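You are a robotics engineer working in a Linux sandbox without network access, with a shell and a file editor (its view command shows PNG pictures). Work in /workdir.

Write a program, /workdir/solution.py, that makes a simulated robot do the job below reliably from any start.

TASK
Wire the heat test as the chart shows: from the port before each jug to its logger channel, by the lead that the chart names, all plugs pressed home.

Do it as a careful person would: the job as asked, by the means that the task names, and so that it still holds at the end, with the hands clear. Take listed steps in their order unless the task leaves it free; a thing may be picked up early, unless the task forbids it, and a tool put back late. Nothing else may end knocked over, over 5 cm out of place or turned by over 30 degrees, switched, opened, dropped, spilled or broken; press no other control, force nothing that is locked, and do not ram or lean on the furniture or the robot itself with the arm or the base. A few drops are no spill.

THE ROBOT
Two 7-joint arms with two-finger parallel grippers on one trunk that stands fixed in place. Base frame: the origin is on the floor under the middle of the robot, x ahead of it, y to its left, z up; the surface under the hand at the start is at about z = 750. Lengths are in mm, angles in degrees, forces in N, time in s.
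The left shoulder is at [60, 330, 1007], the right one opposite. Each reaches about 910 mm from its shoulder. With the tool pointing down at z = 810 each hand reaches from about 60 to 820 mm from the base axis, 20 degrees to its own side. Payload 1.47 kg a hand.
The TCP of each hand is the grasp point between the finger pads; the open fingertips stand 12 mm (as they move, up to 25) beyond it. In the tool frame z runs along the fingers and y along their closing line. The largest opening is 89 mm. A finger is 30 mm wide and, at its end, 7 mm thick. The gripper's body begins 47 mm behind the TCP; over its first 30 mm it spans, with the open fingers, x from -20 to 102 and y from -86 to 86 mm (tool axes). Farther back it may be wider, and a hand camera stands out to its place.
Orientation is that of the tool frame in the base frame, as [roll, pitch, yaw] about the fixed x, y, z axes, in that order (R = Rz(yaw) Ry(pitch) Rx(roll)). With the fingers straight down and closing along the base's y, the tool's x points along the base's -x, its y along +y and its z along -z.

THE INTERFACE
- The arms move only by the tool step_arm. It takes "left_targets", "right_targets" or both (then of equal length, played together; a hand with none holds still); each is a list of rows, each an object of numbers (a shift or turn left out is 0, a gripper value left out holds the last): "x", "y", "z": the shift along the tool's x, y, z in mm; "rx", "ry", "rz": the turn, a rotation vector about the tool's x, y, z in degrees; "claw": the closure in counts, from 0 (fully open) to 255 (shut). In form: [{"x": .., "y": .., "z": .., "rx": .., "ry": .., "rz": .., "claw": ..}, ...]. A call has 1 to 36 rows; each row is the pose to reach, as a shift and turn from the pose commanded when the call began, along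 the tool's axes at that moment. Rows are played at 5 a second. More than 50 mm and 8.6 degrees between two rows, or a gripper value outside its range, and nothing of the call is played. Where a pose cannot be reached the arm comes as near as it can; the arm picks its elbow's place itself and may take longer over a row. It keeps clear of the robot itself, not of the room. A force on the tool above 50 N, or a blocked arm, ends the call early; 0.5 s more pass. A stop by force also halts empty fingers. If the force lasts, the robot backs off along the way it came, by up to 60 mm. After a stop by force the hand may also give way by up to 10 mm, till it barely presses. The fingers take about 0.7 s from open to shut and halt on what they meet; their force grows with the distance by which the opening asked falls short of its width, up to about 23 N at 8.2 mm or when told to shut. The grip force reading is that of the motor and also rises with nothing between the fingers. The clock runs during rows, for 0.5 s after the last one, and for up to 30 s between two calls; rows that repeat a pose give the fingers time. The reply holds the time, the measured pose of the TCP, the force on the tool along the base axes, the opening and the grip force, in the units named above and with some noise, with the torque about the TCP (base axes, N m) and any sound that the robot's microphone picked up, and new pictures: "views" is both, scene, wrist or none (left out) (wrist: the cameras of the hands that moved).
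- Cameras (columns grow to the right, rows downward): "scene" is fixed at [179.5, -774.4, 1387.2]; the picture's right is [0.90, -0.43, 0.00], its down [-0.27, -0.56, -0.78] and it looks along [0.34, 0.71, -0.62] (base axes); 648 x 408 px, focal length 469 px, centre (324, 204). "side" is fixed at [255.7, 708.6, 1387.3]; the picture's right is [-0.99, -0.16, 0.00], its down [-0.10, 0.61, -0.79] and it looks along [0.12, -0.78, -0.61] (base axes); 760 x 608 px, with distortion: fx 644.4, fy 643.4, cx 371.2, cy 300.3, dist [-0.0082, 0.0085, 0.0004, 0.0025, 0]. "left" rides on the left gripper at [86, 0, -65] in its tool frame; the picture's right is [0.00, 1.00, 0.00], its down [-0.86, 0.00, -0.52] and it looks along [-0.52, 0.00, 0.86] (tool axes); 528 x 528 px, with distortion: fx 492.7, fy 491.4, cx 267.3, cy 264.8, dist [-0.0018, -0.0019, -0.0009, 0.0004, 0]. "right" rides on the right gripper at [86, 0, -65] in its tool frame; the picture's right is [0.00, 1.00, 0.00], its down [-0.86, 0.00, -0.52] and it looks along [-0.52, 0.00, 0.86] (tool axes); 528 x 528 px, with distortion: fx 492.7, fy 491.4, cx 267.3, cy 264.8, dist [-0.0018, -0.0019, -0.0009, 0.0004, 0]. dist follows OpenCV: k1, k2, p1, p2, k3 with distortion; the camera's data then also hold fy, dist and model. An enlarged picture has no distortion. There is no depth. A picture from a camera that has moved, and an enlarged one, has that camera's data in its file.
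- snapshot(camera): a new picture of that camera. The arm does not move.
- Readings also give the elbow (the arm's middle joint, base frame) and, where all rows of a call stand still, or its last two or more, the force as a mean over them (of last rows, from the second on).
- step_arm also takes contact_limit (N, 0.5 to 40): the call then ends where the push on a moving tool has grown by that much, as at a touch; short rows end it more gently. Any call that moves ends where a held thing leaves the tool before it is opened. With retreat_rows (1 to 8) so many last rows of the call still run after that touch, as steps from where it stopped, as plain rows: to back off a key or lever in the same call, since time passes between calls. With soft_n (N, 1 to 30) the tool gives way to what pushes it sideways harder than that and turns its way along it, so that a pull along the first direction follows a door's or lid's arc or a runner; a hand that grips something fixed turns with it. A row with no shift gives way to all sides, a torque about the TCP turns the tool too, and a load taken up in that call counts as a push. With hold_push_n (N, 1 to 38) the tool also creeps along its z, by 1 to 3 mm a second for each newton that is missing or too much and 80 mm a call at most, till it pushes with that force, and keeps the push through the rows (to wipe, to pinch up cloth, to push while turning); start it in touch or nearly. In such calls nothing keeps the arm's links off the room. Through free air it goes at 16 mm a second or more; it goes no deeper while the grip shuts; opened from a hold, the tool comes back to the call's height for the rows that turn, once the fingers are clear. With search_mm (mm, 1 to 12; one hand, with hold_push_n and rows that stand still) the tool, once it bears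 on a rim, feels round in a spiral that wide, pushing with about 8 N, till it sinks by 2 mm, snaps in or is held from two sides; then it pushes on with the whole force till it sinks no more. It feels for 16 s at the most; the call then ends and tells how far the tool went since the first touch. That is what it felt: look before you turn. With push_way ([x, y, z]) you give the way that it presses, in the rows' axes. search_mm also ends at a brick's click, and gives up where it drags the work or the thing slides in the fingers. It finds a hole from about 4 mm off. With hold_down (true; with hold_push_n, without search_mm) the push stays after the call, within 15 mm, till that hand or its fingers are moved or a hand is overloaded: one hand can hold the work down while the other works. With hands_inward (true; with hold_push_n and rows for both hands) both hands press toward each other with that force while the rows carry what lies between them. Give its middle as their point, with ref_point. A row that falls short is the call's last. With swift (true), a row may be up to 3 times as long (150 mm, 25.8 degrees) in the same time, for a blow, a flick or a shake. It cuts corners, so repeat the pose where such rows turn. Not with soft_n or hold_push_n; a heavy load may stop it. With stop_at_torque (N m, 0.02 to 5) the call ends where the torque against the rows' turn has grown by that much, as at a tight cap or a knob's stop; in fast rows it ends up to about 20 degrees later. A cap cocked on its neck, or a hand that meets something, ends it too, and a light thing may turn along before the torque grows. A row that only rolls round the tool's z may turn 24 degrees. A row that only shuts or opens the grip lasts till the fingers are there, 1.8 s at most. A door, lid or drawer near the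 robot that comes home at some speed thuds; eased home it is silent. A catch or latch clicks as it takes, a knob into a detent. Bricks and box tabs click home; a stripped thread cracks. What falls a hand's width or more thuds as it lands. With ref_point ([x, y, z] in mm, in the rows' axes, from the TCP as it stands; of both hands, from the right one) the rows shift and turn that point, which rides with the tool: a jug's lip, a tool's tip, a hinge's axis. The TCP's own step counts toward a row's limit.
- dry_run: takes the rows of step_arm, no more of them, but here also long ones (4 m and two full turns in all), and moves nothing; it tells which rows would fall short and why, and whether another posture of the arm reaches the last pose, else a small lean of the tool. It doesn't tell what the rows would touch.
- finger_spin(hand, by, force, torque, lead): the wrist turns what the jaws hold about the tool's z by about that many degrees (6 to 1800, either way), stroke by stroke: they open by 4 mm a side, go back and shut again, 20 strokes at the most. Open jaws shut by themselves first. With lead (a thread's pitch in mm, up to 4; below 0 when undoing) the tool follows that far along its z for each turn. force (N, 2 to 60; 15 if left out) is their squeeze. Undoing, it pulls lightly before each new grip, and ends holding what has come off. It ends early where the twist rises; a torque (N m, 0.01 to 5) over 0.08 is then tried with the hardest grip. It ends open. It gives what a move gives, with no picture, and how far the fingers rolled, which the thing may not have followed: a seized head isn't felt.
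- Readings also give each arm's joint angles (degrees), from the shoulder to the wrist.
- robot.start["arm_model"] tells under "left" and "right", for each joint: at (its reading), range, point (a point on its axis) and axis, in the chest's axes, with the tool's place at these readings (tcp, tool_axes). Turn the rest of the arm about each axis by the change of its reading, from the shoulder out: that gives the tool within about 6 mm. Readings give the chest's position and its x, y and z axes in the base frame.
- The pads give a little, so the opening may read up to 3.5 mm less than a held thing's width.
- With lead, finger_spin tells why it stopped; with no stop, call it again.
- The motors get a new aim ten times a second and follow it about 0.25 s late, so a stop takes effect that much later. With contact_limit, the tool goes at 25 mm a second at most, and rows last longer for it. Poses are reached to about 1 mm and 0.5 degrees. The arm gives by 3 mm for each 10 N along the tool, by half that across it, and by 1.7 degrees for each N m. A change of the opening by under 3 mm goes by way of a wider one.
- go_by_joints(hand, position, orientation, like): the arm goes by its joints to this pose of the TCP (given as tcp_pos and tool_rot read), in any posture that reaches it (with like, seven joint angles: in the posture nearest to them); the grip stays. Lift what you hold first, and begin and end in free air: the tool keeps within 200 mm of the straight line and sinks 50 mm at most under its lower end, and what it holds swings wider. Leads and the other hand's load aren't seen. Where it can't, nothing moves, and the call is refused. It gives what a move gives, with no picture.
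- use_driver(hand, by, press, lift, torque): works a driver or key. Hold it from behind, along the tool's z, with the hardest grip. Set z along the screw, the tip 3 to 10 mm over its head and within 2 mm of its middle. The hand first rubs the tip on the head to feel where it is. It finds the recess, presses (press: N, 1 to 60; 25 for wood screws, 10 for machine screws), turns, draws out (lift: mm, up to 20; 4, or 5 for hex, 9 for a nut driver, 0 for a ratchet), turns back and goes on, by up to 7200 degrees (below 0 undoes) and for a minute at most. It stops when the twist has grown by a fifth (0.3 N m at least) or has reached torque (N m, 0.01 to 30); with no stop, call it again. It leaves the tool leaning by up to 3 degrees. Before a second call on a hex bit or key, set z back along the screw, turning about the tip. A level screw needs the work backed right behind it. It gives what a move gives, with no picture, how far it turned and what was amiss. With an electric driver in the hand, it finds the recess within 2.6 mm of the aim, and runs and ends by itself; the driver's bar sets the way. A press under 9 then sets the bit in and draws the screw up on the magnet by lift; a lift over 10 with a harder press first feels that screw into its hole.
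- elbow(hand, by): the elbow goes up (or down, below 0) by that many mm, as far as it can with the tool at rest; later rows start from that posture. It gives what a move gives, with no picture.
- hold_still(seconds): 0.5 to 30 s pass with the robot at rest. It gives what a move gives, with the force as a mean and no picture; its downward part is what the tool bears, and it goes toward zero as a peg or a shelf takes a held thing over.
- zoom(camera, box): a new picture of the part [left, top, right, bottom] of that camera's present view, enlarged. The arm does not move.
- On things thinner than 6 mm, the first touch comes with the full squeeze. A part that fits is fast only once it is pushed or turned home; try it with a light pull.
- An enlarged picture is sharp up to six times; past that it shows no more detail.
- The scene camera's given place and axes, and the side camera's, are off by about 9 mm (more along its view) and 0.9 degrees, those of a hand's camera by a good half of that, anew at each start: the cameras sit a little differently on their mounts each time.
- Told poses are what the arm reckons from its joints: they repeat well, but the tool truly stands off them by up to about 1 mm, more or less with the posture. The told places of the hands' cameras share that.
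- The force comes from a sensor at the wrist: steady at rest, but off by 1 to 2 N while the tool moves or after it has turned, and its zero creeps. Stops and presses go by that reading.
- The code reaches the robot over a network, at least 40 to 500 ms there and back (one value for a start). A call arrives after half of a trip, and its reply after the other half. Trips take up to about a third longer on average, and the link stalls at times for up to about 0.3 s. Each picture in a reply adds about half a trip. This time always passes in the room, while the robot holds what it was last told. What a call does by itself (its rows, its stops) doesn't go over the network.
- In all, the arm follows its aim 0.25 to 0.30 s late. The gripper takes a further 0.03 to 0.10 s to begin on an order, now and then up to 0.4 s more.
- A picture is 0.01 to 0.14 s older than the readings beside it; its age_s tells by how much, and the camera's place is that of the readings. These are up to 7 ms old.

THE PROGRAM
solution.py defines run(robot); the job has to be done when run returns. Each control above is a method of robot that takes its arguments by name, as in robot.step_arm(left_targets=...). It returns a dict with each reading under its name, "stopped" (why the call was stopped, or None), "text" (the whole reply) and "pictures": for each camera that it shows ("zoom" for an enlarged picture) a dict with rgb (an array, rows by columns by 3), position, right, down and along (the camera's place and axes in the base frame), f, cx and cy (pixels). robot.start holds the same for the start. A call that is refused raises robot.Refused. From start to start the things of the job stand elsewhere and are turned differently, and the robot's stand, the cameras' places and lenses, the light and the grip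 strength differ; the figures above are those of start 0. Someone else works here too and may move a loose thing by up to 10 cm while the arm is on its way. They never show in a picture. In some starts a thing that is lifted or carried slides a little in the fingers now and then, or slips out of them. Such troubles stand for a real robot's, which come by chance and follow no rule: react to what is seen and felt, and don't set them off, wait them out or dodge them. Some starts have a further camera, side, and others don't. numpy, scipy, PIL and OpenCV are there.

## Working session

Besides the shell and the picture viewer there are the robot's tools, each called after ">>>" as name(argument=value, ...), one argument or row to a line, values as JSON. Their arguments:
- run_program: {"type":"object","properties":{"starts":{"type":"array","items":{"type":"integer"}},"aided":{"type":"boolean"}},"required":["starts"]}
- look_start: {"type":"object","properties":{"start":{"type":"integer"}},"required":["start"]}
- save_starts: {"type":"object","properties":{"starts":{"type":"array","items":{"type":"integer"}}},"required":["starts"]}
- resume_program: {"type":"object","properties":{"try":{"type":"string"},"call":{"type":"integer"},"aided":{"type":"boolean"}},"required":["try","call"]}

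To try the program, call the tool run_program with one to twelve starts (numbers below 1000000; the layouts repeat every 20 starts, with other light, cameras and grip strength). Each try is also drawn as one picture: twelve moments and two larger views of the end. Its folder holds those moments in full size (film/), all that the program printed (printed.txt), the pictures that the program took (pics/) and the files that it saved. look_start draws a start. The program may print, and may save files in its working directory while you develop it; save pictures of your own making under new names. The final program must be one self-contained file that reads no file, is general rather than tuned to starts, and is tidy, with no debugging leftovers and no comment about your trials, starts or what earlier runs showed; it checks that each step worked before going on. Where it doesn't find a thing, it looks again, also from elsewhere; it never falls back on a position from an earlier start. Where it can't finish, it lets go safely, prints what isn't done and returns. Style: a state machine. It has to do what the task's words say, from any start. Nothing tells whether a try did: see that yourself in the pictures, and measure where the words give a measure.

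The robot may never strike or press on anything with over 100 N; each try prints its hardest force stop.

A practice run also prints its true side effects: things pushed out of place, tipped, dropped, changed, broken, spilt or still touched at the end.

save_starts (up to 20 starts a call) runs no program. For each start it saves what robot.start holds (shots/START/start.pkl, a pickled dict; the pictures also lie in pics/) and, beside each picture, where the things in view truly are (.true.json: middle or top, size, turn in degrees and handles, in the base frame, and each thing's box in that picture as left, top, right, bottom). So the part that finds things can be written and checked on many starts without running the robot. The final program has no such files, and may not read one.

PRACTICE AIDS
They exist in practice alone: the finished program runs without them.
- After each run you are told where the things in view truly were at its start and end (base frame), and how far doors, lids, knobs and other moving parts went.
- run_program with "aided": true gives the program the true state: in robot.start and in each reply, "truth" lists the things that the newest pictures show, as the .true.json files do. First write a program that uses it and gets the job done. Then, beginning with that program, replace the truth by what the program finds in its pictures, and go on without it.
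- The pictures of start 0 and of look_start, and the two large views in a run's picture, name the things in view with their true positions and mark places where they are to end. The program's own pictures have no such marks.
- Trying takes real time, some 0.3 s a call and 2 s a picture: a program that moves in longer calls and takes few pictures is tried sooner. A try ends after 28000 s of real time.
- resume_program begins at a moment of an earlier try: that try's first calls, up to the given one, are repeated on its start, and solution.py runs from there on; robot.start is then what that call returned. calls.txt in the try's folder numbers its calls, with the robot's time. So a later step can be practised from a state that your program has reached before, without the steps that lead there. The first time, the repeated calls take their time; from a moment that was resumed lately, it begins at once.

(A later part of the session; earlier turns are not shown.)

```bash
cd /workdir && cat parts/50_rig.py parts/60_plans.py dev/tap.py
```

```text
# ---------------------------------------------------------------- moving and looking

CAMERA_IN_TOOL = np.array([86.0, 0.0, -65.0])
CAMERA_LEAN = 31.2
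WORK_POSTURE = np.array([-45.0, -30.0, 75.0, 120.0, 10.0, 70.0, 115.0])
REST_POSTURE = np.array([-45.0, 0.0, 0.0, 100.0, -10.0, 70.0, 80.0])


def camera_pose(target, distance, heading, slant):
    """The tool's pose whose camera looks at target along heading, slant degrees off straight down."""
    axes = turn(Z, heading) @ turn(Y, CAMERA_LEAN - slant) @ TOOL_DOWN
    along = turn(Z, heading) @ turn(Y, -slant) @ -Z
    return Pose(np.asarray(target) - distance * along - axes @ CAMERA_IN_TOOL, axes)


def closure(opening):
    """The gripper's counts for an opening."""
    return int(round(np.interp(opening, [0, 16.1, 32.9, 54.1, 88.8], [255, 210, 160, 100, 0])))


class ArmModel:
    """An arm's kinematics, to choose postures with room in all joints."""

    def __init__(self, start, hand):
        model, chest = start["arm_model"][hand], np.array(start["chest position"])
        self.side = SIDE[hand]
        self.zero, self.limits = np.array(model["at"]), np.array(model["range"])
        self.points, self.axes = np.array(model["point"]) + chest, unit(model["axis"])
        self.tool = Pose(np.array(model["tcp"]) + chest,
                         Rotation.from_matrix(np.array(model["tool_axes"]).T).as_matrix())

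    def forward(self, joints):
        """For rows of joint angles: tool places, tool axes, and the joints' points and axes."""
        spin, shift = np.tile(np.eye(3), (len(joints), 1, 1)), np.zeros((len(joints), 3))
        points, axes = [], []
        for point, axis, angles in zip(self.points, self.axes, (joints - self.zero).T):
            points.append(spin @ point + shift)
            axes.append(spin @ axis)
            spin = spin @ turn(angles[:, None] * axis, 1)
            shift = points[-1] - spin @ point
        return spin @ self.tool.place + shift, spin @ self.tool.axes, np.stack(points, 1), np.stack(axes, 1)

    def solve(self, pose, joints, rounds=40, margin=10):
        """Bring rows of joint angles to a pose; also tells which of them got there."""
        for _ in range(rounds):
            place, axes, points, hinges = self.forward(joints)
            error = np.c_[(pose.place - place) / 300,
                          Rotation.from_matrix(pose.axes @ axes.transpose(0, 2, 1)).as_rotvec()]
            effect = np.concatenate([np.cross(hinges, place[:, None] - points) / 300, hinges], 2)
            normal = effect.transpose(0, 2, 1) @ effect + 1e-3 * np.eye(6)
            step = (effect @ np.linalg.solve(normal, error[..., None]))[..., 0]
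            step /= np.maximum(1, abs(step).max(1) / 0.4)[:, None]
            joints = np.clip(joints + np.degrees(step), self.limits[:, 0] + margin, self.limits[:, 1] - margin)
        return joints, np.linalg.norm(error, axis=1) < 0.01

    def posture(self, pose, like=WORK_POSTURE):
        """Joint angles near like for a pose, elbow up and on its own side, or None."""
        seeds = like + np.random.default_rng(0).normal(0, 35, (60, 7))
        joints, reached = self.solve(pose, seeds)
        elbows = self.forward(joints)[2][:, 3]
        joints = joints[reached & (elbows[:, 2] > 1050) & (elbows[:, 1] * self.side > 50)]
        if len(joints) == 0:
            return None
        room = np.minimum(joints - self.limits[:, 0], self.limits[:, 1] - joints)
        strain = ((joints - like) ** 2 + 10 * np.maximum(40 - room, 0) ** 2).sum(1)
        return joints[strain.argmin()]


class Rig:
    """The robot's calls in terms of base-frame poses; keeps the newest readings and sounds."""

    def __init__(self, robot):
        self.robot, self.reading = robot, robot.start
        self.mounts = {hand: np.zeros(6) for hand in SIDE}
        self.arms = {hand: ArmModel(robot.start, hand) for hand in SIDE}
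        self.sounds = Counter()
        self.tool_in_camera = {}
        for hand in SIDE:
            camera, tool = told_camera(robot.start["pictures"][hand]), self.pose(hand)
            self.tool_in_camera[hand] = Pose(camera.from_base(tool.place), camera.axes.T @ tool.axes)

    def view(self, hand, picture):
        camera, tool = told_camera(picture), self.tool_in_camera[hand]
        tool = Pose(camera.to_base(tool.place), camera.axes @ tool.axes)
        return View(picture, hand, self.mounts[hand], tool, self.width(hand))

    def start_view(self, hand):
        return self.view(hand, self.robot.start["pictures"][hand])

    def act(self, control, **arguments):
        """Call one of the robot's controls that move; tells whether it ran to its end."""
        try:
            self.reading = control(**arguments)
        except self.robot.Refused:
            return False
        for line in self.reading["text"].splitlines():
            if line.startswith("heard:"):
                self.sounds.update(word.strip() for word in line[6:].split(","))
        return not self.reading["stopped"]

    def pose(self, hand):
        axes = Rotation.from_euler("xyz", self.reading[f"{hand}_tool_rot"], degrees=True).as_matrix()
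        return Pose(np.array(self.reading[f"{hand}_tcp_pos"], float), axes)

    def force(self, hand):
        return np.array(self.reading[f"{hand}_contact_force"], float)

    def width(self, hand):
        return self.reading[f"{hand}_width"]

    def play(self, hand, rows, **options):
        return self.act(self.robot.step_arm, **{f"{hand}_targets": rows}, **options)

    def move(self, hand, *goals, step=40.0, opening=None, settle=0, **options):
        """Go along straight lines through these poses; tells whether the last was reached."""
        path = [self.pose(hand)]
        for goal in goals:
            path += path[-1].steps_to(goal, step, 7.5)
        path = path[1:] + path[-1:] * settle
        for first in range(0, len(path), 22):
            here = self.pose(hand)
            if not here.near(path[first], 49, 8.5):
                return False
            rows = [here.row_to(pose) for pose in path[first:first + 22]]
            if opening is not None:
                rows[0]["claw"] = closure(opening)
            if not self.play(hand, rows, **options):
                return False
        return self.pose(hand).near(goals[-1], 6, 3)

    def can_move(self, hand, *goals):
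        path = [self.pose(hand)]
        for goal in goals:
            path += path[-1].steps_to(goal, 100, 15)
        try:
            reply = self.robot.dry_run(**{f"{hand}_targets": [path[0].row_to(pose) for pose in path[1:]]})
        except self.robot.Refused:
            return False
        return "every row is in reach" in reply["text"]

    def swing(self, hand, goal, like=WORK_POSTURE):
        """Go to a pose by the joints, into a roomy posture near like."""
        posture = self.arms[hand].posture(goal, like)
        if posture is None:
            return False
        angles = Rotation.from_matrix(goal.axes).as_euler("xyz", degrees=True)
        return self.act(self.robot.go_by_joints, hand=hand, position=goal.place.tolist(),
                        orientation=angles.tolist(), like=posture.tolist()) and self.pose(hand).near(goal, 6, 3)

    def travel(self, hand, goal, **options):
        """Go to a pose through free air: in a straight line if the joints allow, else by the joints."""
        return (self.can_move(hand, goal) or self.swing(hand, goal)) and self.move(hand, goal, **options)

    def nudge(self, hand, shift):
        """Shift the commanded pose, keeping any push that it exerts; gives the force at rest after it."""
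        rows = [dict(zip("xyz", (part * shift @ self.pose(hand).axes).tolist())) for part in (0.5, 1, 1, 1)]
        self.play(hand, rows)
        return self.force(hand)

    def grip(self, hand, opening):
        self.play(hand, [{"claw": closure(opening)}])

    def look(self, hand):
        return self.view(hand, self.robot.snapshot(camera=hand)["pictures"][hand])


# ---------------------------------------------------------------- grasps and free space

OPEN, AJAR, SNUG = 88.8, 23.0, 19.0
FINGERTIP = np.array([0.0, 0.0, 25.0])

# Solids are boxes (low corner, high corner) grown by a radius. These stand fixed in the board's frame.
FIXTURES = ([((-2000, -2000, -100), (2000, 2000, 0), 0), ((-55, -335, 0), (160, 335, 9), 0),
             ((-44, -93, 0), (50, 93, 55), 0)]
            + [((-44, y - 21, 0), (-12, y + 21, z), 0) for _, y, z in PORTS]
            + [((75, y, 0), (75, y, 185), 54) for _, y, _ in PORTS])


def box_points(low, high, step):
    spans = [np.linspace(a, b, int(np.ceil(abs(b - a) / step)) + 1) for a, b in zip(low, high)]
    return np.stack(np.meshgrid(*spans), -1).reshape(-1, 3)


def hand_points(opening):
    """Points that fill the fingers, knuckles, palm, camera and wrist, in the tool's frame."""
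    pad = opening / 2
    half = np.vstack([box_points((-15, pad, 5), (15, pad + 7.5, 25), 4),
                      box_points((-15, pad, -20), (15, pad + 13, 5), 7),
                      box_points((-18, pad, -50), (18, pad + 42, -22), 12),
                      box_points((-22, 0, -130), (32, 60, -47), 20),
                      box_points((-62, 0, -128), (-30, 30, -86), 20),
                      box_points((78, 0, -98), (110, 22, -62), 16),
                      box_points((-45, 0, -280), (45, 45, -130), 30)])
    return np.vstack([half, half * [1, -1, 1]])


class Space:
    """What the hand has to keep clear of: the fixtures and these plugs."""

    def __init__(self, board, plugs):
        beads = [(a, BODY_RADIUS) for a in np.arange(-28, 0, 4)] + [(a, PIN_RADIUS) for a in np.arange(-39, 30, 3)]
        solids = FIXTURES + [(*[board.from_base(plug.at(along))] * 2, radius)
                             for plug in plugs for along, radius in beads]
        self.board = board
        self.low, self.high, self.radius = (np.array(column, np.float32) for column in zip(*solids))

    def room(self, pose, opening):
        """The hand's least distance from the solids, below zero where it is inside one."""
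        points = self.board.from_base(pose.to_base(hand_points(opening))).astype(np.float32)[:, None]
        gaps = np.maximum(self.low - points, points - self.high)
        return (np.linalg.norm(np.maximum(gaps, 0), axis=2) + np.minimum(gaps.max(2), 0) - self.radius).min()

    def admits(self, poses, opening):
        """Whether the hand stays clear on straight lines from the first of these poses through the others."""
        return all(self.room(pose, opening) > 0
                   for here, goal in itertools.pairwise(poses) for pose in here.steps_to(goal, 20, 6))


@dataclass(frozen=True)
class Grasp:
    """A way to pinch a plug. With the default place, lean and facing it can go into a socket."""
    along: float = -15.5  # where on the plug's axis the fingertips' middle is
    lean: float = 45.0    # of the hand, away from its camera
    facing: int = 1       # 1 with the camera toward the pin, -1 toward the cable
    roll: float = 0.0     # round the plug's axis
    spare: float = 8.0    # between the open fingers and the plug

    @property
    def inserts(self):
        return (self.along, self.lean, self.facing) == (Grasp.along, Grasp.lean, Grasp.facing)

    @property
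    def width(self):
        return 2 * (BODY_RADIUS if self.along < 0 else PIN_RADIUS)

    @property
    def opening(self):
        return self.width + self.spare

    def up(self, plug):
        """The side from which the fingers come: the top, or the front of a plug that hangs."""
        side = Z if abs(plug.way[2]) < 0.8 else -X
        return turn(plug.way, self.roll) @ unit(side - (side @ plug.way) * plug.way)

    def pose(self, plug, height=0.0):
        """The tool's pose, so far short of where the fingers reach the underside of the plug's body."""
        way, up = self.facing * plug.way, self.up(plug)
        axes = np.c_[way, np.cross(way, up), -up] @ turn(Y, self.lean)
        tip = plug.at(self.along) + (15 * abs(np.sin(np.radians(self.lean))) - BODY_RADIUS + height) * up
        return Pose(tip - axes @ FINGERTIP, axes)

    def held(self, colour):
        """A plug held just so, in the tool's frame."""
        plug = Plug(colour, np.zeros(3), X)
        return plug.within(self.pose(plug))


# The grasps to choose from, the best first. Those that cannot insert serve to lay a plug out afresh.
GRASPS = ([Grasp(roll=roll, spare=spare) for roll in (0, 12, -12, 35, -35) for spare in (8, 4.5)]
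          + [Grasp(along, lean, facing, roll, spare) for roll, spare in ((0, 6), (0, 3), (12, 5), (-12, 5))
             for along, lean, facing in itertools.product((-15, 17, 27, -25), (0, 25, 45, -25, -45), (1, -1))])


def holding_pose(held, tip, way, side):
    """The tool's pose that gives the held plug this tip and way, with the hand on this side of it."""
    normal = unit(np.cross(Y, held.way))
    normal *= -np.sign(normal[2])
    axes = np.c_[way, side, np.cross(way, side)] @ np.c_[held.way, normal, np.cross(held.way, normal)].T
    return Pose(tip - axes @ held.at(PIN_LENGTH), axes)




# ---- development tap: logs every call and keeps the pictures
import pickle as _pickle, time as _time, traceback as _tb
class Tap:
    def __init__(s,robot):
        s._r=robot; s.start=robot.start; s.Refused=robot.Refused; s.log=[]; s.n=0; s.tag=None; s.f=open('trace.txt','w'); s.last=robot.start; s.truth=None; s.job=None
    def __getattr__(s,name):
        fn=getattr(s._r,name)
        def call(**kw):
            s.n+=1
            h=kw.get('hand') or kw.get('camera') or ('left' if 'left_targets' in kw else 'right')
            try: r=fn(**kw)
            except s.Refused as e:
                print(s.n,name,h,'REFUSED',e,file=s.f,flush=True); raise
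            opt={k:(len(v) if 'targets' in k else v) for k,v in kw.items() if k not in('hand','camera','position','orientation','like','push_way')}
            if 'left_tcp_pos' in r:
                s.last=r
                print(s.n,name,h,opt,'t',r['time'],r[h+'_tcp_pos'],r[h+'_tool_rot'],'F',r[h+'_contact_force'],'w',r[h+'_width'],'q',[round(a) for a in r[h+'_joint angles']],'e',r[h+'_ft_torque'],[t[:200] for t in r['text'].split('chest axes')[1].split('\n')[1:]] or '',file=s.f,flush=True)
            else: print(s.n,name,h,opt,r['text'][:200].replace('\n',' '),'pic',len(s.log),file=s.f,flush=True)
            if r.get('pictures'):
                s.truth=r.get('truth')
                pics={k:{**p,'rgb':cv2.imencode('.png',np.ascontiguousarray(p['rgb']))[1]} for k,p in r['pictures'].items()}
                j=s.job; pl=lambda p:p and (p.colour,p.shoulder,p.way,p.score)
                s.log.append(dict(tag=s.tag,n=s.n,hand=h,pictures=pics,truth=r.get('truth'),reading={k:v for k,v in s.last.items() if k not in('pictures','text')},colour=j.colour,socket=j.socket,plug=pl(j.plug),held=pl(j.held),seated=set(j.seated)))
            return r
        return call
def run(robot):
    global fit_plug
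    tap=Tap(robot)
    if OLD: tap.start=OLD['start']
    job=tap.job=Job(tap)
    if OLD:
        job.rig.reading=robot.hold_still(seconds=.5); job.board=Board(*OLD['board']); job.rig.mounts=OLD['mounts']
        job.wiring={'yellow':(6,1),'white':(7,4),'orange':(8,0),'purple':(9,3)}; job.lanes=dict(yellow=-230,white=-185,orange=-140,purple=-95)
    np.set_printoptions(precision=1,suppress=True,linewidth=170)
    def true(p):
        T=[(p.at(-5)-t['centre'],t['tilt']) for t in tap.truth or [] if t['name']==p.colour+' plug']
        return 'err %s tilt %s'%min(T,key=lambda t:np.linalg.norm(t[0])) if T else ''
    fp=fit_plug
    def fit_plug(views,plug,*a,**k):
        p=fp(views,plug,*a,**k)
        if tap.tag not in('read','find') or p.score>.7: print('     fit',p.colour,job.board.from_base(p.shoulder),'head',round(np.degrees(np.arctan2(p.way[1],p.way[0]))),'tilt',round(angle_between(p.way,-Z),1),'s',round(p.score,2),'moved',p.shoulder-plug.shoulder,true(p),file=tap.f)
        return p
    seq=[]; prouds=[]
    def wrap(name):
        fn=getattr(job,name)
        def state(*a):
            tap.tag=name; seq.append(name if name!='find' else '\n'+job.colour); print('==',name,job.colour,job.hand,job.socket,job.grasp if name=='aim' and job.grasp!=Grasp() else '',file=tap.f,flush=True)
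            r=fn(*a)
            if name=='align': print('     mouth',job.board.from_base(job.mouth)-SOCKETS[job.socket],'held',job.held.at(-25.),round(np.degrees(np.arctan2(job.held.way[2],job.held.way[0])),1),file=tap.f)
            if name=='verify': prouds.append('%.1f/%.2f'%(job.plug.shoulder[2]-job.board.to_base(SOCKETS[job.socket])[2],job.plug.score))
            after(job,tap,name)
            return r
        setattr(job,name,state)
    names=list(Job.__dict__)
    for n in names[names.index('survey'):names.index('finish')+1]: wrap(n)
    try: main(job,tap)
    except Exception: print(_tb.format_exc())
    finally:
        print(' '.join(seq).replace('close_in plan aim pinch lift carry align enter press release verify withdraw choose','OK').replace('OK \n','OK; '),'| t',tap.last['time'],'calls',tap.n,'pics',len(tap.log),dict(job.rig.sounds),*prouds)
        _pickle.dump((tap.log,dict(board=job.board and (job.board.origin,job.board.yaw),mounts=job.rig.mounts,start=tap.start)),open('log.pkl','wb'))
def after(job,tap,name): pass
OLD=None
def main(job,tap): job.run()
def go_on(state):
    while state: state=state()
def done(job,*sockets):
    for k in sockets: job.filled[k]='left' if k in(0,3,6,7) else 'right'; job.seated.add(k)
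def plugs(job,tap,c): return [t['centre'] for t in tap.truth if t['name']==c+' plug']
```

```bash
cd /workdir && cat parts/10_geometry.py parts/30_plugs.py; cat dev/t.sh dev/ed.py dev/press.py dev/mkres.py dev/show.py; ls runs | tail -20
```

```text
"""Wire the heat test as its chart shows.

The hand cameras find the board (which also calibrates them), read the chart and find the plugs.
A lying plug is taken with the hand leaning 45 degrees toward its cable; leaning 45 degrees the
other way, the same grip holds it upright over its socket, where it is pressed in till it snaps.
Lengths are in mm, angles in degrees, forces in N.
"""
import itertools
from collections import Counter
from dataclasses import dataclass, replace

import cv2
import numpy as np
from scipy import ndimage
from scipy.optimize import least_squares
from scipy.spatial.transform import Rotation

X, Y, Z = np.eye(3)
SIDE = {"left": 1, "right": -1}
OTHER = {"left": "right", "right": "left"}
TABLE_Z = 750.0
TOOL_DOWN = np.diag([-1.0, 1.0, -1.0])

# The board's frame has its origin on the table under the middle of the row of channels.
CHANNELS = np.array([[0.0, 75.0 - 30.0 * i, 55.0] for i in range(6)])
PORTS = np.array([[-28.0, y, 39.0] for y in (275.0, 165.0, -165.0, -275.0)])
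SOCKETS = np.vstack([CHANNELS, PORTS])
SOCKET_RADIUS = 3.6


# ---------------------------------------------------------------- geometry and cameras

def unit(v):
    v = np.asarray(v, float)
    return v / np.linalg.norm(v, axis=-1, keepdims=True)


def turn(axis, degrees):
    return Rotation.from_rotvec(np.asarray(axis) * degrees, degrees=True).as_matrix()


def turn_between(a, b):
    """Rotation vector that takes orientation a to b, in a's axes."""
    return Rotation.from_matrix(a.T @ b).as_rotvec(degrees=True)


def angle_between(a, b):
    return float(np.degrees(np.arccos(np.clip(unit(a) @ unit(b), -1, 1))))


def sample(image, uv):
    """Interpolated values of an image at pixel places of any shape."""
    flat = np.asarray(uv, np.float32).reshape(-1, 2)
    padded = np.pad(flat, ((0, 1024 - len(flat) % 1024), (0, 0))).reshape(-1, 1024, 2)
    values = cv2.remap(image, padded, None, cv2.INTER_LINEAR, borderMode=cv2.BORDER_REPLICATE)
    return values.reshape(-1, *image.shape[2:])[:len(flat)].reshape(*uv.shape[:-1], *image.shape[2:])


@dataclass
class Pose:
    place: np.ndarray
    axes: np.ndarray

    def shifted(self, by):
        return Pose(self.place + by, self.axes)

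    def to_base(self, points):
        return np.asarray(points) @ self.axes.T + self.place

    def from_base(self, points):
        return (np.asarray(points) - self.place) @ self.axes

    def steps_to(self, goal, mm, degrees):
        shift, spin = goal.place - self.place, turn_between(self.axes, goal.axes)
        count = max(1, int(np.ceil(max(np.linalg.norm(shift) / mm, np.linalg.norm(spin) / degrees))))
        return [Pose(self.place + shift * k / count, self.axes @ turn(spin, k / count))
                for k in range(1, count + 1)]

    def row_to(self, goal):
        values = np.r_[self.from_base(goal.place), turn_between(self.axes, goal.axes)]
        return dict(zip(("x", "y", "z", "rx", "ry", "rz"), values.tolist()))

    def near(self, other, mm, degrees):
        return (np.linalg.norm(self.place - other.place) < mm
                and np.linalg.norm(turn_between(self.axes, other.axes)) < degrees)


def told_camera(picture):
    axes = np.c_[picture["right"], picture["down"], picture["along"]]
    return Pose(np.array(picture["position"], float), Rotation.from_matrix(axes).as_matrix())


class View:
    """A hand camera's picture. mount is the camera's shift and turn from its told place."""

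    def __init__(self, picture, hand, mount, tool, opening):
        self.rgb = np.ascontiguousarray(picture["rgb"], np.float32)
        self.hand, self.tool, self.opening = hand, tool, opening
        self.told = told_camera(picture)
        self.focal = np.array([picture["f"], picture.get("fy", picture["f"])], float)
        self.centre = np.array([picture["cx"], picture["cy"]], float) - 0.5
        self.distortion = np.array(picture.get("dist", np.zeros(5)), float)
        self.remount(mount)

    def remount(self, mount):
        self.place = self.told.place + self.told.axes @ mount[:3]
        self.axes = self.told.axes @ turn(mount[3:], 1)

    def project(self, points):
        local = (np.asarray(points) - self.place) @ self.axes
        flat = np.clip(local[..., :2] / np.maximum(local[..., 2:], 1.0), -2, 2)
        x, y = flat[..., 0], flat[..., 1]
        k1, k2, p1, p2, k3 = self.distortion
        r2 = x * x + y * y
        gain = 1 + r2 * (k1 + r2 * (k2 + r2 * k3)) + 2 * (p1 * y + p2 * x)
        return np.stack([x * gain + p2 * r2, y * gain + p1 * r2], -1) * self.focal + self.centre

    def rays(self, uv):
        flat = (np.asarray(uv, float) - self.centre) / self.focal
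        ideal = cv2.undistortPoints(flat.reshape(-1, 1, 2), np.eye(3), self.distortion)[:, 0]
        return unit(np.c_[ideal, np.ones(len(ideal))] @ self.axes.T).reshape(*flat.shape[:-1], 3)

    def inside(self, uv, margin=2):
        size = np.array(self.rgb.shape[1::-1])
        return ((uv >= margin) & (uv <= size - 1 - margin)).all(-1)

    def shows(self, points):
        """Whether all these points are in the picture and clear of the corners that open fingers hide."""
        uv = self.project(points)
        across, down = ((uv - self.centre) / self.focal).T
        return bool((self.inside(uv) & ((abs(across) < 0.34) | (down < 0.2))).all())

    def colours(self, points):
        """The colours seen toward these points, and which of the points are in the picture."""
        uv = self.project(points)
        return sample(self.rgb, uv), self.inside(uv)


def level_grid(xs, ys, z):
    gx, gy = np.meshgrid(xs, ys, indexing="ij")
    return np.dstack([gx, gy, np.full(gx.shape, float(z))])


# ---------------------------------------------------------------- colours and plugs

# Hue and its tolerance; white has no hue.
LEAD_HUES = {"yellow": (51, 15), "orange": (22, 11), "purple": (278, 30), "white": None}
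BODY_RADIUS, BODY_LENGTH, PIN_RADIUS, PIN_LENGTH, SLEEVE_LENGTH = 7.5, 30.0, 3.0, 30.0, 10.0


@dataclass
class Plug:
    colour: str
    shoulder: np.ndarray  # where the pin leaves the body
    way: np.ndarray       # toward the pin's tip
    score: float = 0.0

    def at(self, along):
        return self.shoulder + np.multiply.outer(along, self.way)

    def out_of(self, tool):
        """This plug, given in the tool's frame, in the base frame."""
        return replace(self, shoulder=tool.to_base(self.shoulder), way=tool.axes @ self.way)

    def within(self, tool):
        return replace(self, shoulder=tool.from_base(self.shoulder), way=self.way @ tool.axes)


def ramp(value, low, high):
    return np.clip((value - low) / (high - low), 0, 1)


def likeness(rgb, colour, palest=0.05):
    """How much each pixel looks like a lead of this colour, 0 to 1. A hue counts from saturation palest on."""
    hsv = cv2.cvtColor(np.asarray(rgb, np.float32).reshape(-1, 1, 3), cv2.COLOR_RGB2HSV)
    hue, saturation, value = np.moveaxis(hsv.reshape(rgb.shape), -1, 0)
    if LEAD_HUES[colour] is None:
        return ramp(saturation, 0.32, 0.17) * ramp(value, 60, 190)
    middle, tolerance = LEAD_HUES[colour]
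    hue = hue - 42 * np.maximum(0.7 - saturation, 0)  # glare pales a colour and raises its hue
    off = abs((hue - middle + 180) % 360 - 180) / tolerance
    return ramp(off, 1.3, 0.8) * ramp(saturation, palest, palest + 0.2) * ramp(value, 20, 60)


def outline_frames(view, shoulders, ways):
    """Per plug pose: its axis, the way across it in the picture, and the way toward the camera."""
    across = np.cross(ways, view.place - shoulders)
    across /= np.linalg.norm(across, axis=1, keepdims=True) + 1e-9
    return np.stack([ways, across, np.cross(across, ways)], 1)


def side_edge(first, last, offset):
    return [(along, offset, 0, 0, 1, 0) for along in np.linspace(first, last, 6)]


def end_edge(along):
    return [(along, BODY_RADIUS * np.sin(a), BODY_RADIUS * np.cos(a), 1, 0, 0) for a in np.linspace(-0.9, 0.9, 6)]


def tip_edge():
    return [(PIN_LENGTH + PIN_RADIUS * (np.cos(a) - 1), PIN_RADIUS * np.sin(a), 0, np.cos(a), np.sin(a), 0)
            for a in np.linspace(-0.7, 0.7, 6)]


# The parts of a plug's outline, as points and normals in the outline frame, and their weights.
OUTLINE_POINTS = np.vstack([side_edge(-27, -3, BODY_RADIUS), side_edge(-27, -3, -BODY_RADIUS),
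                            side_edge(4, 26, PIN_RADIUS), side_edge(4, 26, -PIN_RADIUS),
                            end_edge(0), end_edge(-BODY_LENGTH), tip_edge()])
OUTLINE_WEIGHTS = np.array([0.18, 0.18, 0.11, 0.11, 0.16, 0.16, 0.1])
PINLESS_WEIGHTS = np.array([0.25, 0.25, 0, 0, 0.2, 0.3, 0])
BODY_POINTS = np.array([(a, b, 5.0) for a in (-26, -19, -11, -4) for b in (-5.5, -2.0, 2.0, 5.5)])
SLEEVE_POINTS = np.array([(-34.5, 0, 3.5), (-36.5, 0, 3.0)])
CABLE_POINTS = np.array([(a, b, 1.5) for a, sway in ((-45, 3), (-65, 12)) for b in np.linspace(-sway, sway, 9)])


def surface_match(view, colour, shoulders, ways, tail=True):
    """Per plug pose, 0 to 1: has the body the lead's colour, with dark sleeve and cable as its tail?"""
    frames = outline_frames(view, shoulders, ways)
    body, seen = view.colours(shoulders[:, None] + BODY_POINTS @ frames)
    match = (likeness(body, colour) * seen).mean(1)
    if not tail:
        return match
    sleeve, _ = view.colours(shoulders[:, None] + SLEEVE_POINTS @ frames)
    cable, _ = view.colours(shoulders[:, None] + CABLE_POINTS @ frames)
    darkness = ramp(sleeve.max(2).mean(1) / (body.max(2).mean(1) + 1), 0.9, 0.5)
    cable = ramp(likeness(cable, colour).reshape(len(ways), 2, -1).max(2), 0, 0.6)
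    return match * (0.3 + 0.7 * darkness) * (0.4 + 0.6 * cable[:, 0]) * (0.6 + 0.4 * cable[:, 1])


def outline_match(view, shoulders, ways, slack, pin=True):
    """Per plug pose, 0 to 1: does the picture change across its outline, within slack mm?"""
    frames = outline_frames(view, shoulders, ways)
    slack = max(slack, 0.8 * np.linalg.norm(shoulders[0] - view.place) / view.focal[0])
    points, normals = OUTLINE_POINTS[:, :3], OUTLINE_POINTS[:, 3:]
    inner, _ = view.colours(shoulders[:, None] + (points - slack * normals) @ frames)
    outer, seen = view.colours(shoulders[:, None] + (points + slack * normals) @ frames)
    change = np.linalg.norm(np.sqrt(outer) - np.sqrt(inner), axis=2) * seen
    parts = (change / (change + 2.0)).reshape(len(ways), len(OUTLINE_WEIGHTS), -1).mean(2)
    return np.exp(np.log(parts + 0.1) @ (OUTLINE_WEIGHTS if pin else PINLESS_WEIGHTS)) - 0.1


def fit_plug(views, plug, shifts, turns, pivot=-15.0, stiffness=0.004, tail=True, pin=True):
    """The plug's pose that matches the views best.

    The rows of shifts (mm) and turns (rotation vectors, about the axis point at pivot) are the
    ways in which it may differ from the pose given, each as long as the difference to expect.
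    tail and pin tell whether these parts are in sight.
    """
    shifts, turns = np.reshape(shifts, (-1, 3)), np.reshape(turns, (-1, 3))
    random = np.random.default_rng(0)
    count = len(shifts) + len(turns)
    best = np.zeros((1, count))
    for spread, slack in zip(np.geomspace(1.0, 0.02, 9), np.geomspace(2.0, 0.3, 9)):
        tries = np.vstack([best, random.choice(best, 500) + spread * random.normal(size=(500, count))])
        ways = turn(tries[:, len(shifts):] @ turns, 1) @ plug.way
        shoulders = plug.at(pivot) + tries[:, :len(shifts)] @ shifts - pivot * ways
        scores = np.mean([0.5 * surface_match(view, plug.colour, shoulders, ways, tail)
                          + outline_match(view, shoulders, ways, slack, pin) for view in views], 0)
        order = np.argsort(stiffness * (tries ** 2).sum(1) - scores)[:20]
        best = tries[order]
    return Plug(plug.colour, shoulders[order[0]], ways[order[0]], scores[order[0]])


def colour_of(view, plug):
    """The lead whose colour the plug's body has in a near view; white if it has no strong hue."""
    frame = outline_frames(view, plug.shoulder[None], plug.way[None])[0]
    body, _ = view.colours(plug.shoulder + BODY_POINTS @ frame)
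    return max(LEAD_HUES, key=lambda colour: likeness(body, colour, 0.22).mean() if LEAD_HUES[colour] else 0.4)


def find_plugs(view, colour, spots, tilt):
    """Plugs of this colour seen on a level grid of spots, which may be tilted by about so much."""
    headings = turn(np.arange(0, 360, 10.0)[:, None] * Z, 1) @ X
    plan, seen = view.colours(spots)
    middles = spots[cv2.blur(likeness(plan, colour) * seen, (5, 5)) > 0.5]
    if len(middles) == 0:
        return []
    sleeves, _ = view.colours(middles[:, None] - 20.5 * headings + 3 * Z)
    rows, columns = np.nonzero(sleeves.max(2) < 0.82 * view.colours(middles)[0].max(1)[:, None])
    if len(rows) == 0:
        return []
    ways = headings[columns]
    shoulders = middles[rows] + ways * BODY_LENGTH / 2
    surface = surface_match(view, colour, shoulders, ways)
    keep = np.argsort(-surface)[:6000]
    scores = surface[keep] * outline_match(view, shoulders[keep], ways[keep], 2.0)
    guesses = [Plug(colour, shoulders[k], ways[k], score) for k, score in zip(keep, scores) if score > 0.15]
    return [fit_plug([view], guess, np.diag([2.5, 2.5, 0.3 * tilt]), [6 * Z, tilt * np.cross(Z, guess.way)])
            for guess in distinct(guesses, 0.0)[:6] if view.shows(guess.at([-46, -10, 30]))]


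def distinct(plugs, along):
    """The best of each bunch of plugs whose axis points at along lie together."""
    kept = []
    for plug in sorted(plugs, key=lambda p: -p.score):
        if all(np.linalg.norm(plug.at(along) - other.at(along)) > 12 for other in kept):
            kept.append(plug)
    return kept


#!/bin/bash
dev/tr.sh runs/$1 400 | sed -E "s/ q \[[^]]*\]//; s/'contact_limit': /c/; s/stopped in row [0-9]+ \((left|right) hand\): //" | cut -c1-${2:-150}
def edit(p,*pairs):
    s=open(p).read()
    for a,b in pairs:
        if isinstance(a,tuple):
            i=s.index(a[0]); j=s.index(a[1],i); s=s[:i]+b+s[j:]
        else:
            assert s.count(a)==1,(s.count(a),a); s=s.replace(a,b)
    open(p,'w').write(s)
import re,glob,sys
for d in sorted(sum((glob.glob('runs/'+a+'*') for a in sys.argv[1:]),[])):
    out=[]
    for blk in open(d+'/trace.txt').read().split('== ')[1:]:
        if blk.startswith('press'):
            F=[];snap=None
            for l in blk.splitlines()[1:]:
                m=re.search(r' F \[(.*?)\]',l)
                if not m: continue
                if 'heard: ' in l and 'snap' in l and snap is None: snap=len(F)
                F.append(eval(m[1])[2])
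            out.append('%d/%d%s'%(max(F[:snap] or [0]),max(F),'' if snap is not None else '!'))
    print(d[5:],*out)
# mkres.py run xfile : builds a resume solution
import sys,pickle,base64,glob,zlib
log,ex=pickle.load(open('runs/'+sys.argv[1]+'/log.pkl','rb'))
st={k:v for k,v in ex['start'].items() if k not in('truth',)}
st['pictures']={h:{k:v for k,v in st['pictures'][h].items() if k!='rgb'} for h in('left','right')}
blob=base64.b64encode(zlib.compress(pickle.dumps(dict(start=st,board=ex['board'],mounts=ex['mounts']))))
src=''.join(open(f).read() for f in sorted(glob.glob('parts/*.py'))+['dev/tap.py'])
src+=f"\nimport base64,zlib\nOLD=_pickle.loads(zlib.decompress(base64.b64decode({blob!r})))\n"+open(sys.argv[2]).read()
open('solution.py','w').write(src)
exec(open('/workdir/dev/lib.py').read())
# show.py cols size run:idx,idx run:idx ...
ims=[]
for a in sys.argv[3:]:
    d,I=a.split(':'); log,ex=loadrun('runs/'+d)
    for i in I.split(','):
        E=[(int(i),log[int(i)])] if i.lstrip('-').isdigit() else [(k,e) for k,e in enumerate(log) if e['tag']==i]
        for k,e in E:
            im=list(e['pictures'].values())[0]['rgb'][:,:,::-1].astype(np.uint8).copy(); cv2.putText(im,f"{d[4:]} {k} {e['tag']} {e.get('colour')}",(4,18),0,.6,(0,0,255),2); ims.append(im)
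mont(ims,'v/m.png',int(sys.argv[1]),int(sys.argv[2]))
010_start7
010_start8
011_start1
011_start11
011_start15
011_start17
011_start18
011_start19
012_start11
013_start17
014_start11
015_start1
016_start1
016_start10
016_start13
016_start16
016_start18
016_start2
016_start4
016_start6
```

```bash
cd /workdir && cat runs/016_start2/printed.txt | head -30; ls runs/016_start2; grep -n '^==' runs/016_start2/trace.txt | head -80
```

```text
survey read choose 
purple close_in plan aim pinch lift lay_down choose 
purple OK; purple close_in plan aim pinch lift lay_down choose 
purple OK; orange close_in plan aim pinch lift carry align enter align enter press release verify regrip release verify withdraw choose 
orange close_in plan aim pinch lift lay_down choose 
orange OK; white OK; white OK; yellow OK; yellow OK; orange OK inspect finish | t 684.7 calls 479 pics 70 {'rip': 4, 'snap': 8} 0.4/1.21 -0.7/1.17 -4.2/0.53 3.7/0.62 0.2/1.14 -0.4/0.94 1.8/0.63 0.5/1.24 -0.4/1.17 -0.3/0.91
calls.txt
film
film.png
log.pkl
pics
printed.txt
solution.py
trace.txt
1:== survey None None None 
40:== read None right None 
68:== choose None right None 
69:== find purple right None 
85:== close_in purple right 9 
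90:== plan purple right 9 
94:== aim purple right 9 Grasp(along=-15, lean=0, facing=1, roll=0, spare=6)
97:== pinch purple right 9 
102:== lift purple right 9 
104:== lay_down purple right 9 
109:== choose purple right 9 
110:== find purple right None 
126:== close_in purple right 9 
131:== plan purple right 9 
135:== aim purple right 9 
138:== pinch purple right 9 
143:== lift purple right 9 
145:== carry purple right 9 
148:== align purple right 9 
153:== enter purple right 9 
156:== press purple right 9 
166:== release purple right 9 
169:== verify purple right 9 
172:== withdraw purple right 9 
176:== choose purple right 9 
177:== find purple right None 
197:== close_in purple left 3 
202:== plan purple left 3 
206:== aim purple left 3 Grasp(along=-15, lean=0, facing=1, roll=0, spare=6)
209:== pinch purple left 3 
214:== lift purple left 3 
216:== lay_down purple left 3 
221:== choose purple left 3 
222:== find purple left None 
242:== close_in purple left 3 
247:== plan purple left 3 
251:== aim purple left 3 
254:== pinch purple left 3 
259:== lift purple left 3 
261:== carry purple left 3 
264:== align purple left 3 
269:== enter purple left 3 
272:== press purple left 3 
282:== release purple left 3 
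285:== verify purple left 3 
288:== withdraw purple left 3 
293:== choose purple left 3 
294:== find orange left None 
308:== close_in orange right 8 
313:== plan orange right 8 
317:== aim orange right 8 
320:== pinch orange right 8 
325:== lift orange right 8 
327:== carry orange right 8 
330:== align orange right 8 
335:== enter orange right 8 
346:== align orange right 8 
351:== enter orange right 8 
357:== press orange right 8 
375:== release orange right 8 
378:== verify orange right 8 
381:== regrip orange right 8 
386:== release orange right 8 
389:== verify orange right 8 
392:== withdraw orange right 8 
397:== choose orange right 8 
398:== find orange right None 
424:== close_in orange right 8 
429:== plan orange right 8 
433:== aim orange right 8 Grasp(along=17, lean=0, facing=1, roll=12, spare=5)
436:== pinch orange right 8 
441:== lift orange right 8 
443:== lay_down orange right 8 
448:== choose orange right 8 
449:== find orange right None 
462:== close_in orange right 8 
467:== plan orange right 8 
471:== aim orange right 8 
474:== pinch orange right 8 
479:== lift orange right 8 
```

```bash
cd /workdir && sed -n 308,445p runs/016_start2/trace.txt | sed -E "s/ q \[[^]]*\]//; s/'contact_limit': /c/; s/ e \[[^]]*\]//" | cut -c1-210 | grep -v dry_run
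```

```text
== close_in orange right 8 
161 step_arm right {'right_targets': 8} t 230.9 [444.7, -104.1, 850.4] [179.5, -42.8, -87.9] F [0.8, 0.9, 4.0] w 22.8 
162 snapshot right {} taken pic 27
     fit orange [-133.6 -187.2    9. ] head -89 tilt 89.1 s 1.12 moved [ 0.4 -0.9  2.4] err [ 1.1 -0.8  1.6] tilt 90
== plan orange right 8 
165 step_arm right {'right_targets': 5} t 233.5 [383.7, -174.1, 800.8] [180.0, -44.9, -88.3] F [0.6, 1.3, 4.2] w 22.8 
== aim orange right 8 
166 snapshot right {} taken pic 28
     fit orange [-133.7 -187.8    7.7] head -88 tilt 90.2 s 1.13 moved [-0.1 -0.5  0.2] err [ 1.  -1.3  0.3] tilt 90
== pinch orange right 8 
167 step_arm right {'right_targets': 10, c3} t 236.5 [383.6, -173.6, 783.6] [180.0, -44.9, -88.3] F [0.3, 0.0, 0.4] w 22.8 
168 step_arm right {'right_targets': 1} t 237.6 [383.6, -173.7, 783.6] [180.0, -44.8, -88.3] F [0.1, 0.1, 0.2] w 15.6 
169 step_arm right {'right_targets': 6, c3} t 239.4 [383.3, -173.7, 778.2] [-180.0, -44.9, -88.4] F [0.2, -0.2, 0.3] w 15.6 ["stopped in row 6 (right hand): the force on the tool changed by as much as was asked
170 step_arm right {'right_targets': 1} t 240.5 [383.2, -173.6, 778.2] [-179.9, -45.3, -88.3] F [0.1, 0.2, -0.2] w 14.8 
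== lift orange right 8 
171 step_arm right {'right_targets': 3} t 241.8 [381.9, -159.0, 829.1] [-179.9, -45.2, -88.3] F [-0.1, 0.0, -0.5] w 14.8 
== carry orange right 8 
173 step_arm right {'right_targets': 19} t 246.7 [471.8, -195.6, 874.6] [180.0, 44.7, -147.9] F [-0.7, -1.3, -4.4] w 14.8 
== align orange right 8 
174 snapshot right {} taken pic 29
     fit orange [ -26.6 -165.9   92.6] head -53 tilt 0.9 s 0.93 moved [ 0.3 -0.5  2. ] err [3.1 0.9 0.1] tilt 8
     fit orange [ -28.2 -166.8   91.7] head -145 tilt 9.3 s 0.99 moved [-1.3 -1.3  1.1] err [ 2.2  0.4 -0.8] tilt 8
     mouth [ 0.4 -0.5  0.1] held [-10.3  -0.1  19.7] 45.3
== enter orange right 8 
175 step_arm right {'right_targets': 4, c6} t 248.5 [472.2, -195.9, 854.9] [178.6, 44.7, -148.9] F [0.2, 0.0, -0.1] w 14.8 
176 step_arm right {'right_targets': 9, c11} t 251.1 [473.6, -196.0, 849.2] [178.4, 45.1, -148.9] F [-0.1, 0.2, 0.2] w 14.8 ["stopped in row 9 (right hand): the force on the tool changed by as much as was asked
177 step_arm right {'right_targets': 1} t 252.0 [472.3, -195.8, 854.6] [179.1, 44.9, -148.4] F [-0.1, 0.0, -0.2] w 14.8 
178 step_arm right {'right_targets': 1, c6} t 252.9 [470.7, -197.5, 855.8] [178.9, 44.4, -148.6] F [0.0, 0.0, -0.3] w 14.8 
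179 step_arm right {'right_targets': 10, c11} t 255.6 [472.5, -195.7, 847.6] [178.4, 45.6, -149.3] F [0.4, 1.4, 10.1] w 14.8 
180 step_arm right {'right_targets': 1} t 256.4 [470.0, -197.3, 847.9] [178.3, 44.9, -149.5] F [0.1, 0.3, 0.4] w 14.8 
181 step_arm right {'right_targets': 2, c6} t 257.5 [473.6, -194.3, 855.5] [178.9, 44.6, -148.6] F [0.2, 0.1, -0.1] w 14.8 
182 step_arm right {'right_targets': 10, c11} t 260.2 [476.5, -193.3, 846.6] [179.0, 45.1, -148.4] F [-0.1, 0.6, 6.9] w 14.8 
183 step_arm right {'right_targets': 1} t 261.1 [475.1, -194.8, 848.3] [178.7, 44.6, -148.6] F [0.0, -0.2, -0.1] w 14.8 
184 step_arm right {'right_targets': 4} t 262.6 [471.5, -195.5, 873.0] [178.7, 44.6, -148.6] F [-0.2, -0.2, -0.3] w 14.8 
== align orange right 8 
185 snapshot right {} taken pic 30
     fit orange [ -27.8 -165.    91.2] head 125 tilt 0.8 s 0.82 moved [-0.3  0.5  0.2] err [ 6.   3.7 -1.2] tilt 22
     fit orange [ -32.1 -167.9   90.7] head -150 tilt 13.8 s 0.87 moved [-4.6 -2.4 -0.3] err [ 2.7  1.4 -1.9] tilt 22
     mouth [ 0.4 -0.6  0.1] held [-10.5   0.2  19.5] 45.3
== enter orange right 8 
186 step_arm right {'right_targets': 4, c6} t 264.4 [473.1, -196.7, 854.4] [179.6, 45.0, -148.0] F [-0.1, 0.1, -0.2] w 14.8 
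187 step_arm right {'right_targets': 9, c11} t 266.9 [473.3, -195.3, 845.4] [179.6, 44.8, -148.5] F [0.5, -0.2, 5.3] w 14.8 
188 step_arm right {'right_targets': 1} t 267.8 [471.4, -196.6, 848.3] [179.5, 44.5, -148.6] F [0.1, -0.1, -0.2] w 14.8 
189 step_arm right {'right_targets': 2, c6} t 268.9 [471.6, -195.2, 855.6] [179.7, 45.0, -147.9] F [-0.1, 0.0, -0.3] w 14.8 
190 step_arm right {'right_targets': 10, c11} t 271.5 [469.3, -195.3, 842.1] [179.9, 44.5, -147.8] F [-2.6, 0.6, 1.7] w 14.8 
== press orange right 8 
191 step_arm right {'right_targets': 4} t 273.0 [468.7, -194.4, 837.6] [180.0, 44.5, -147.8] F [-2.7, 0.0, 2.0] w 14.8 
192 step_arm right {'right_targets': 4} t 274.5 [468.0, -194.8, 834.7] [179.9, 44.5, -147.8] F [-3.3, 0.3, 2.5] w 14.8 
193 step_arm right {'right_targets': 4} t 275.9 [467.7, -194.3, 830.6] [179.9, 44.6, -147.7] F [-3.6, 0.9, 3.2] w 14.8 
194 step_arm right {'right_targets': 4} t 277.4 [466.9, -194.3, 826.7] [179.9, 44.6, -147.8] F [-3.7, 0.9, 3.7] w 14.8 
195 step_arm right {'right_targets': 4} t 278.9 [466.2, -194.1, 823.2] [-180.0, 44.6, -147.7] F [-4.4, 0.1, 4.9] w 14.8 
196 step_arm right {'right_targets': 4} t 280.4 [464.8, -194.3, 820.1] [179.9, 44.7, -147.8] F [-5.2, 1.1, 7.1] w 14.8 
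197 step_arm right {'right_targets': 4} t 281.9 [465.6, -193.8, 819.0] [-179.8, 45.1, -147.7] F [-5.2, 0.6, 13.9] w 14.8 
198 step_arm right {'right_targets': 4} t 283.4 [466.0, -193.5, 818.1] [-179.7, 45.5, -147.5] F [-6.7, -0.1, 20.8] w 14.8 
199 step_arm right {'right_targets': 4} t 284.8 [466.6, -193.1, 816.6] [-179.5, 45.8, -147.4] F [-3.4, 0.9, 19.2] w 14.8 
200 step_arm right {'right_targets': 4} t 286.3 [466.5, -193.0, 816.5] [-179.2, 46.0, -147.2] F [-3.5, 0.5, 24.0] w 14.8 
201 step_arm right {'right_targets': 4} t 287.8 [466.5, -192.9, 816.4] [-179.0, 46.0, -147.1] F [-4.0, -1.3, 26.3] w 14.8 
202 step_arm right {'right_targets': 4} t 289.2 [466.4, -193.0, 816.4] [-178.9, 46.1, -147.1] F [-2.0, -1.1, 25.2] w 14.8 
203 step_arm right {'right_targets': 4} t 290.7 [466.4, -193.0, 816.4] [-179.0, 46.2, -147.0] F [-2.4, 0.4, 25.4] w 14.8 
204 step_arm right {'right_targets': 4} t 292.2 [466.3, -193.0, 816.4] [-178.9, 46.3, -146.9] F [-1.5, 0.4, 26.9] w 14.8 
205 step_arm right {'right_targets': 4} t 293.7 [466.3, -193.0, 816.4] [-178.8, 46.3, -147.0] F [-0.9, -1.1, 26.5] w 14.8 ['heard: rip']
206 step_arm right {'right_targets': 4} t 295.1 [466.3, -193.0, 816.4] [-178.8, 46.3, -147.0] F [-0.9, -1.0, 26.5] w 14.8 
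207 step_arm right {'right_targets': 4} t 296.6 [466.2, -193.2, 816.5] [-179.3, 46.1, -147.3] F [4.3, 1.9, 13.1] w 14.8 
== release orange right 8 
208 step_arm right {'right_targets': 1} t 298.5 [465.8, -193.5, 816.8] [-179.3, 46.0, -147.3] F [0.0, -0.4, 0.2] w 20.7 
209 step_arm right {'right_targets': 4} t 299.9 [440.0, -213.7, 852.4] [178.9, 43.2, -148.6] F [0.0, -0.2, 0.2] w 20.7 
== verify orange right 8 
210 snapshot right {} taken pic 31
     fit orange [ -30.1 -163.3   34.8] head 90 tilt 0.3 s 0.53 moved [-2.1  1.7 -7.2] err [ 8.6 22.4 -6.7] tilt 90
== regrip orange right 8 
212 step_arm right {'right_targets': 22, c12} t 305.6 [456.5, -186.0, 835.3] [179.9, 44.9, -174.8] F [0.8, 1.0, 0.8] w 18.4 
213 step_arm right {'right_targets': 6, c12} t 307.5 [466.6, -185.3, 820.7] [179.9, 45.4, -174.9] F [-0.1, -0.1, 0.2] w 18.4 
214 step_arm right {'right_targets': 1} t 308.5 [466.5, -185.5, 820.8] [179.9, 45.4, -174.9] F [-0.1, -0.2, 0.3] w 0.0 
== release orange right 8 
215 step_arm right {'right_targets': 1} t 310.0 [466.5, -185.5, 820.8] [179.9, 45.4, -174.9] F [0.0, -0.2, 0.2] w 20.7 
216 step_arm right {'right_targets': 4} t 311.5 [435.8, -186.6, 861.9] [-180.0, 44.9, -174.9] F [0.0, -0.1, 0.0] w 20.7 
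== verify orange right 8 
217 snapshot right {} taken pic 32
     fit orange [ -28.  -164.1   42.7] head 90 tilt 0.4 s 0.62 moved [-0.   0.9  0.7] err [-11.3  50.6  31.2] tilt 90
== withdraw orange right 8 
218 step_arm right {'right_targets': 6} t 313.7 [434.9, -186.8, 971.6] [180.0, 44.9, -174.8] F [-0.2, 0.1, 0.2] w 20.7 
220 go_by_joints right {} t 317.3 [307.6, -145.1, 1167.9] [-180.0, -0.9, -139.6] F [0.0, -0.3, 1.0] w 20.7 
221 step_arm right {'right_targets': 1} t 318.2 [308.0, -145.3, 1167.9] [179.9, -1.5, -140.2] F [0.0, -0.7, 1.1] w 88.7 
== choose orange right 8 
== find orange right None 
222 go_by_joints right {} t 319.9 [358.1, -259.6, 1049.1] [179.9, -31.0, -89.6] F [-0.6, -0.4, 2.5] w 88.7 
224 step_arm right {'right_targets': 2} t 321.1 [357.9, -259.8, 1049.3] [-179.9, -31.3, -90.1] F [-0.7, -0.4, 2.3] w 88.7 
225 snapshot right {} taken pic 33
     fit yellow [-230.6 -327.2    7.4] head -92 tilt 88.6 s 0.94 moved [ 1.5 -0.2 -0.1] err [ 0.7 -0.   0. ] tilt 90
     fit white [-179.5 -304.2    7.3] head -90 tilt 88.9 s 1.21 moved [-1.4  0.7 -0.2] err [ 0.7  0.1 -0.1] tilt 90
     fit white [-179.  -274.4    7.4] head 94 tilt 90.1 s 0.85 moved [ 3.6 -1.2 -0.1] err [ 1.4 20.  -0.1] tilt 90
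     fit white [-230.3 -327.1    7.6] head -92 tilt 89.0 s 0.98 moved [-2.2 -0.1  0.1] err [-50.  -22.9   0.3] tilt 90
227 step_arm right {'right_targets': 3} t 323.9 [357.6, -324.2, 1054.6] [-179.9, -43.4, -90.1] F [-0.6, -0.2, 3.3] w 88.7 
228 snapshot right {} taken pic 34
     fit yellow [-230.7 -327.5    7.1] head -92 tilt 88.3 s 0.95 moved [ 1.3 -0.5 -0.4] err [ 0.6 -0.3 -0.2] tilt 90
     fit white [-179.4 -304.5    7.1] head -91 tilt 88.2 s 1.23 moved [-1.3  0.5 -0.4] err [ 0.8 -0.1 -0.3] tilt 90
     fit white [-179.  -274.6    7.8] head 94 tilt 91.1 s 0.87 moved [3.6 0.6 0.3] err [ 1.4 19.7  0.3] tilt 90
     fit white [-267.6 -281.1    8. ] head -82 tilt 91.0 s 0.71 moved [-0.1 -0.4  0.5] err [-88.2  23.    0.4] tilt 90
     fit white [-230.2 -327.     7.4] head -92 tilt 87.1 s 0.99 moved [-2.2  0.  -0.1] err [-49.9 -22.8   0.1] tilt 90
     fit white [-179.4 -304.3    6.3] head -90 tilt 86.9 s 1.23 moved [ -2.  -11.5  -1.2] err [ 0.7  0.1 -0.9] tilt 90
     fit white [-229.9 -297.9    7.8] head 94 tilt 91.0 s 0.8 moved [-2.5 -0.6  0.3] err [-49.5  -3.6   0.3] tilt 90
230 step_arm right {'right_targets': 6} t 327.2 [358.0, -223.7, 1047.6] [179.8, -13.1, -89.6] F [-1.0, -1.2, 1.7] w 88.7 
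231 snapshot right {} taken pic 35
     fit white [-18.1  55.9   7.4] head -99 tilt 89.9 s 0.93 moved [ 0.5  0.7 -0.1] err [ 161.8 -209.4   -0. ] tilt 90
     fit white [-178.4 -274.2    7.2] head 94 tilt 89.6 s 0.95 moved [ 2.2 -0.9 -0.3] err [ 2.  20.2 -0.2] tilt 90
     fit orange [ -15.3 -216.1    7.3] head -133 tilt 87.6 s 1.2 moved [ 0.3  1.4 -0.2] err [ 4.9  2.4 -8.9] tilt 90
     fit orange [ -13.8 -215.1    5.8] head -132 tilt 88.2 s 1.07 moved [-10.3  -6.1  -1.7] err [  6.4   3.5 -10.5] tilt 90
== close_in orange right 8 
233 step_arm right {'right_targets': 8} t 332.6 [467.0, -270.5, 950.2] [179.8, -1.1, -135.0] F [-0.2, -0.5, 1.0] w 22.8 
234 snapshot right {} taken pic 36
     fit orange [ -18.4 -216.9   14.3] head -133 tilt 90.2 s 1.18 moved [-3.1 -0.9  7. ] err [ 1.9  1.5 -2.1] tilt 90
== plan orange right 8 
237 step_arm right {'right_targets': 5} t 342.9 [482.3, -244.2, 802.4] [-167.7, -0.2, -133.7] F [-0.2, -0.4, 1.5] w 10.9 
== aim orange right 8 Grasp(along=17, lean=0, facing=1, roll=12, spare=5)
238 snapshot right {} taken pic 37
     fit orange [ -18.8 -217.5   15. ] head -134 tilt 90.7 s 0.96 moved [-0.4 -0.5  0.7] err [ 1.5  0.9 -1.5] tilt 90
== pinch orange right 8 
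239 step_arm right {'right_targets': 9, c3} t 345.7 [483.7, -245.1, 787.1] [-168.0, -0.6, -133.6] F [0.2, -0.1, -0.1] w 10.9 
240 step_arm right {'right_targets': 1} t 347.1 [483.8, -245.3, 787.3] [-168.0, -0.6, -133.7] F [0.0, -0.2, -0.1] w 7.1 
241 step_arm right {'right_targets': 6, c3} t 348.7 [483.8, -245.7, 784.5] [-168.0, -0.6, -133.7] F [-0.3, -0.1, 0.5] w 7.1 ["stopped in row 4 (right hand): the force on the tool changed by as much as was asked
242 step_arm right {'right_targets': 1} t 349.8 [483.9, -245.7, 784.5] [-168.0, -0.6, -133.7] F [0.0, -0.1, 0.1] w 6.5 
== lift orange right 8 
243 step_arm right {'right_targets': 13} t 353.0 [362.9, -246.2, 894.1] [-168.0, -0.5, -133.7] F [0.0, 0.3, -0.2] w 6.5 
== lay_down orange right 8 
245 step_arm right {'right_targets': 9} t 355.8 [377.4, -301.7, 803.1] [-180.0, -0.1, -89.8] F [-0.9, -1.3, -1.1] w 6.5 
```

```bash
cd /workdir && python dev/show.py 3 528 016_start2:28,29,30,31,32,35
```

```text
(no output)
```

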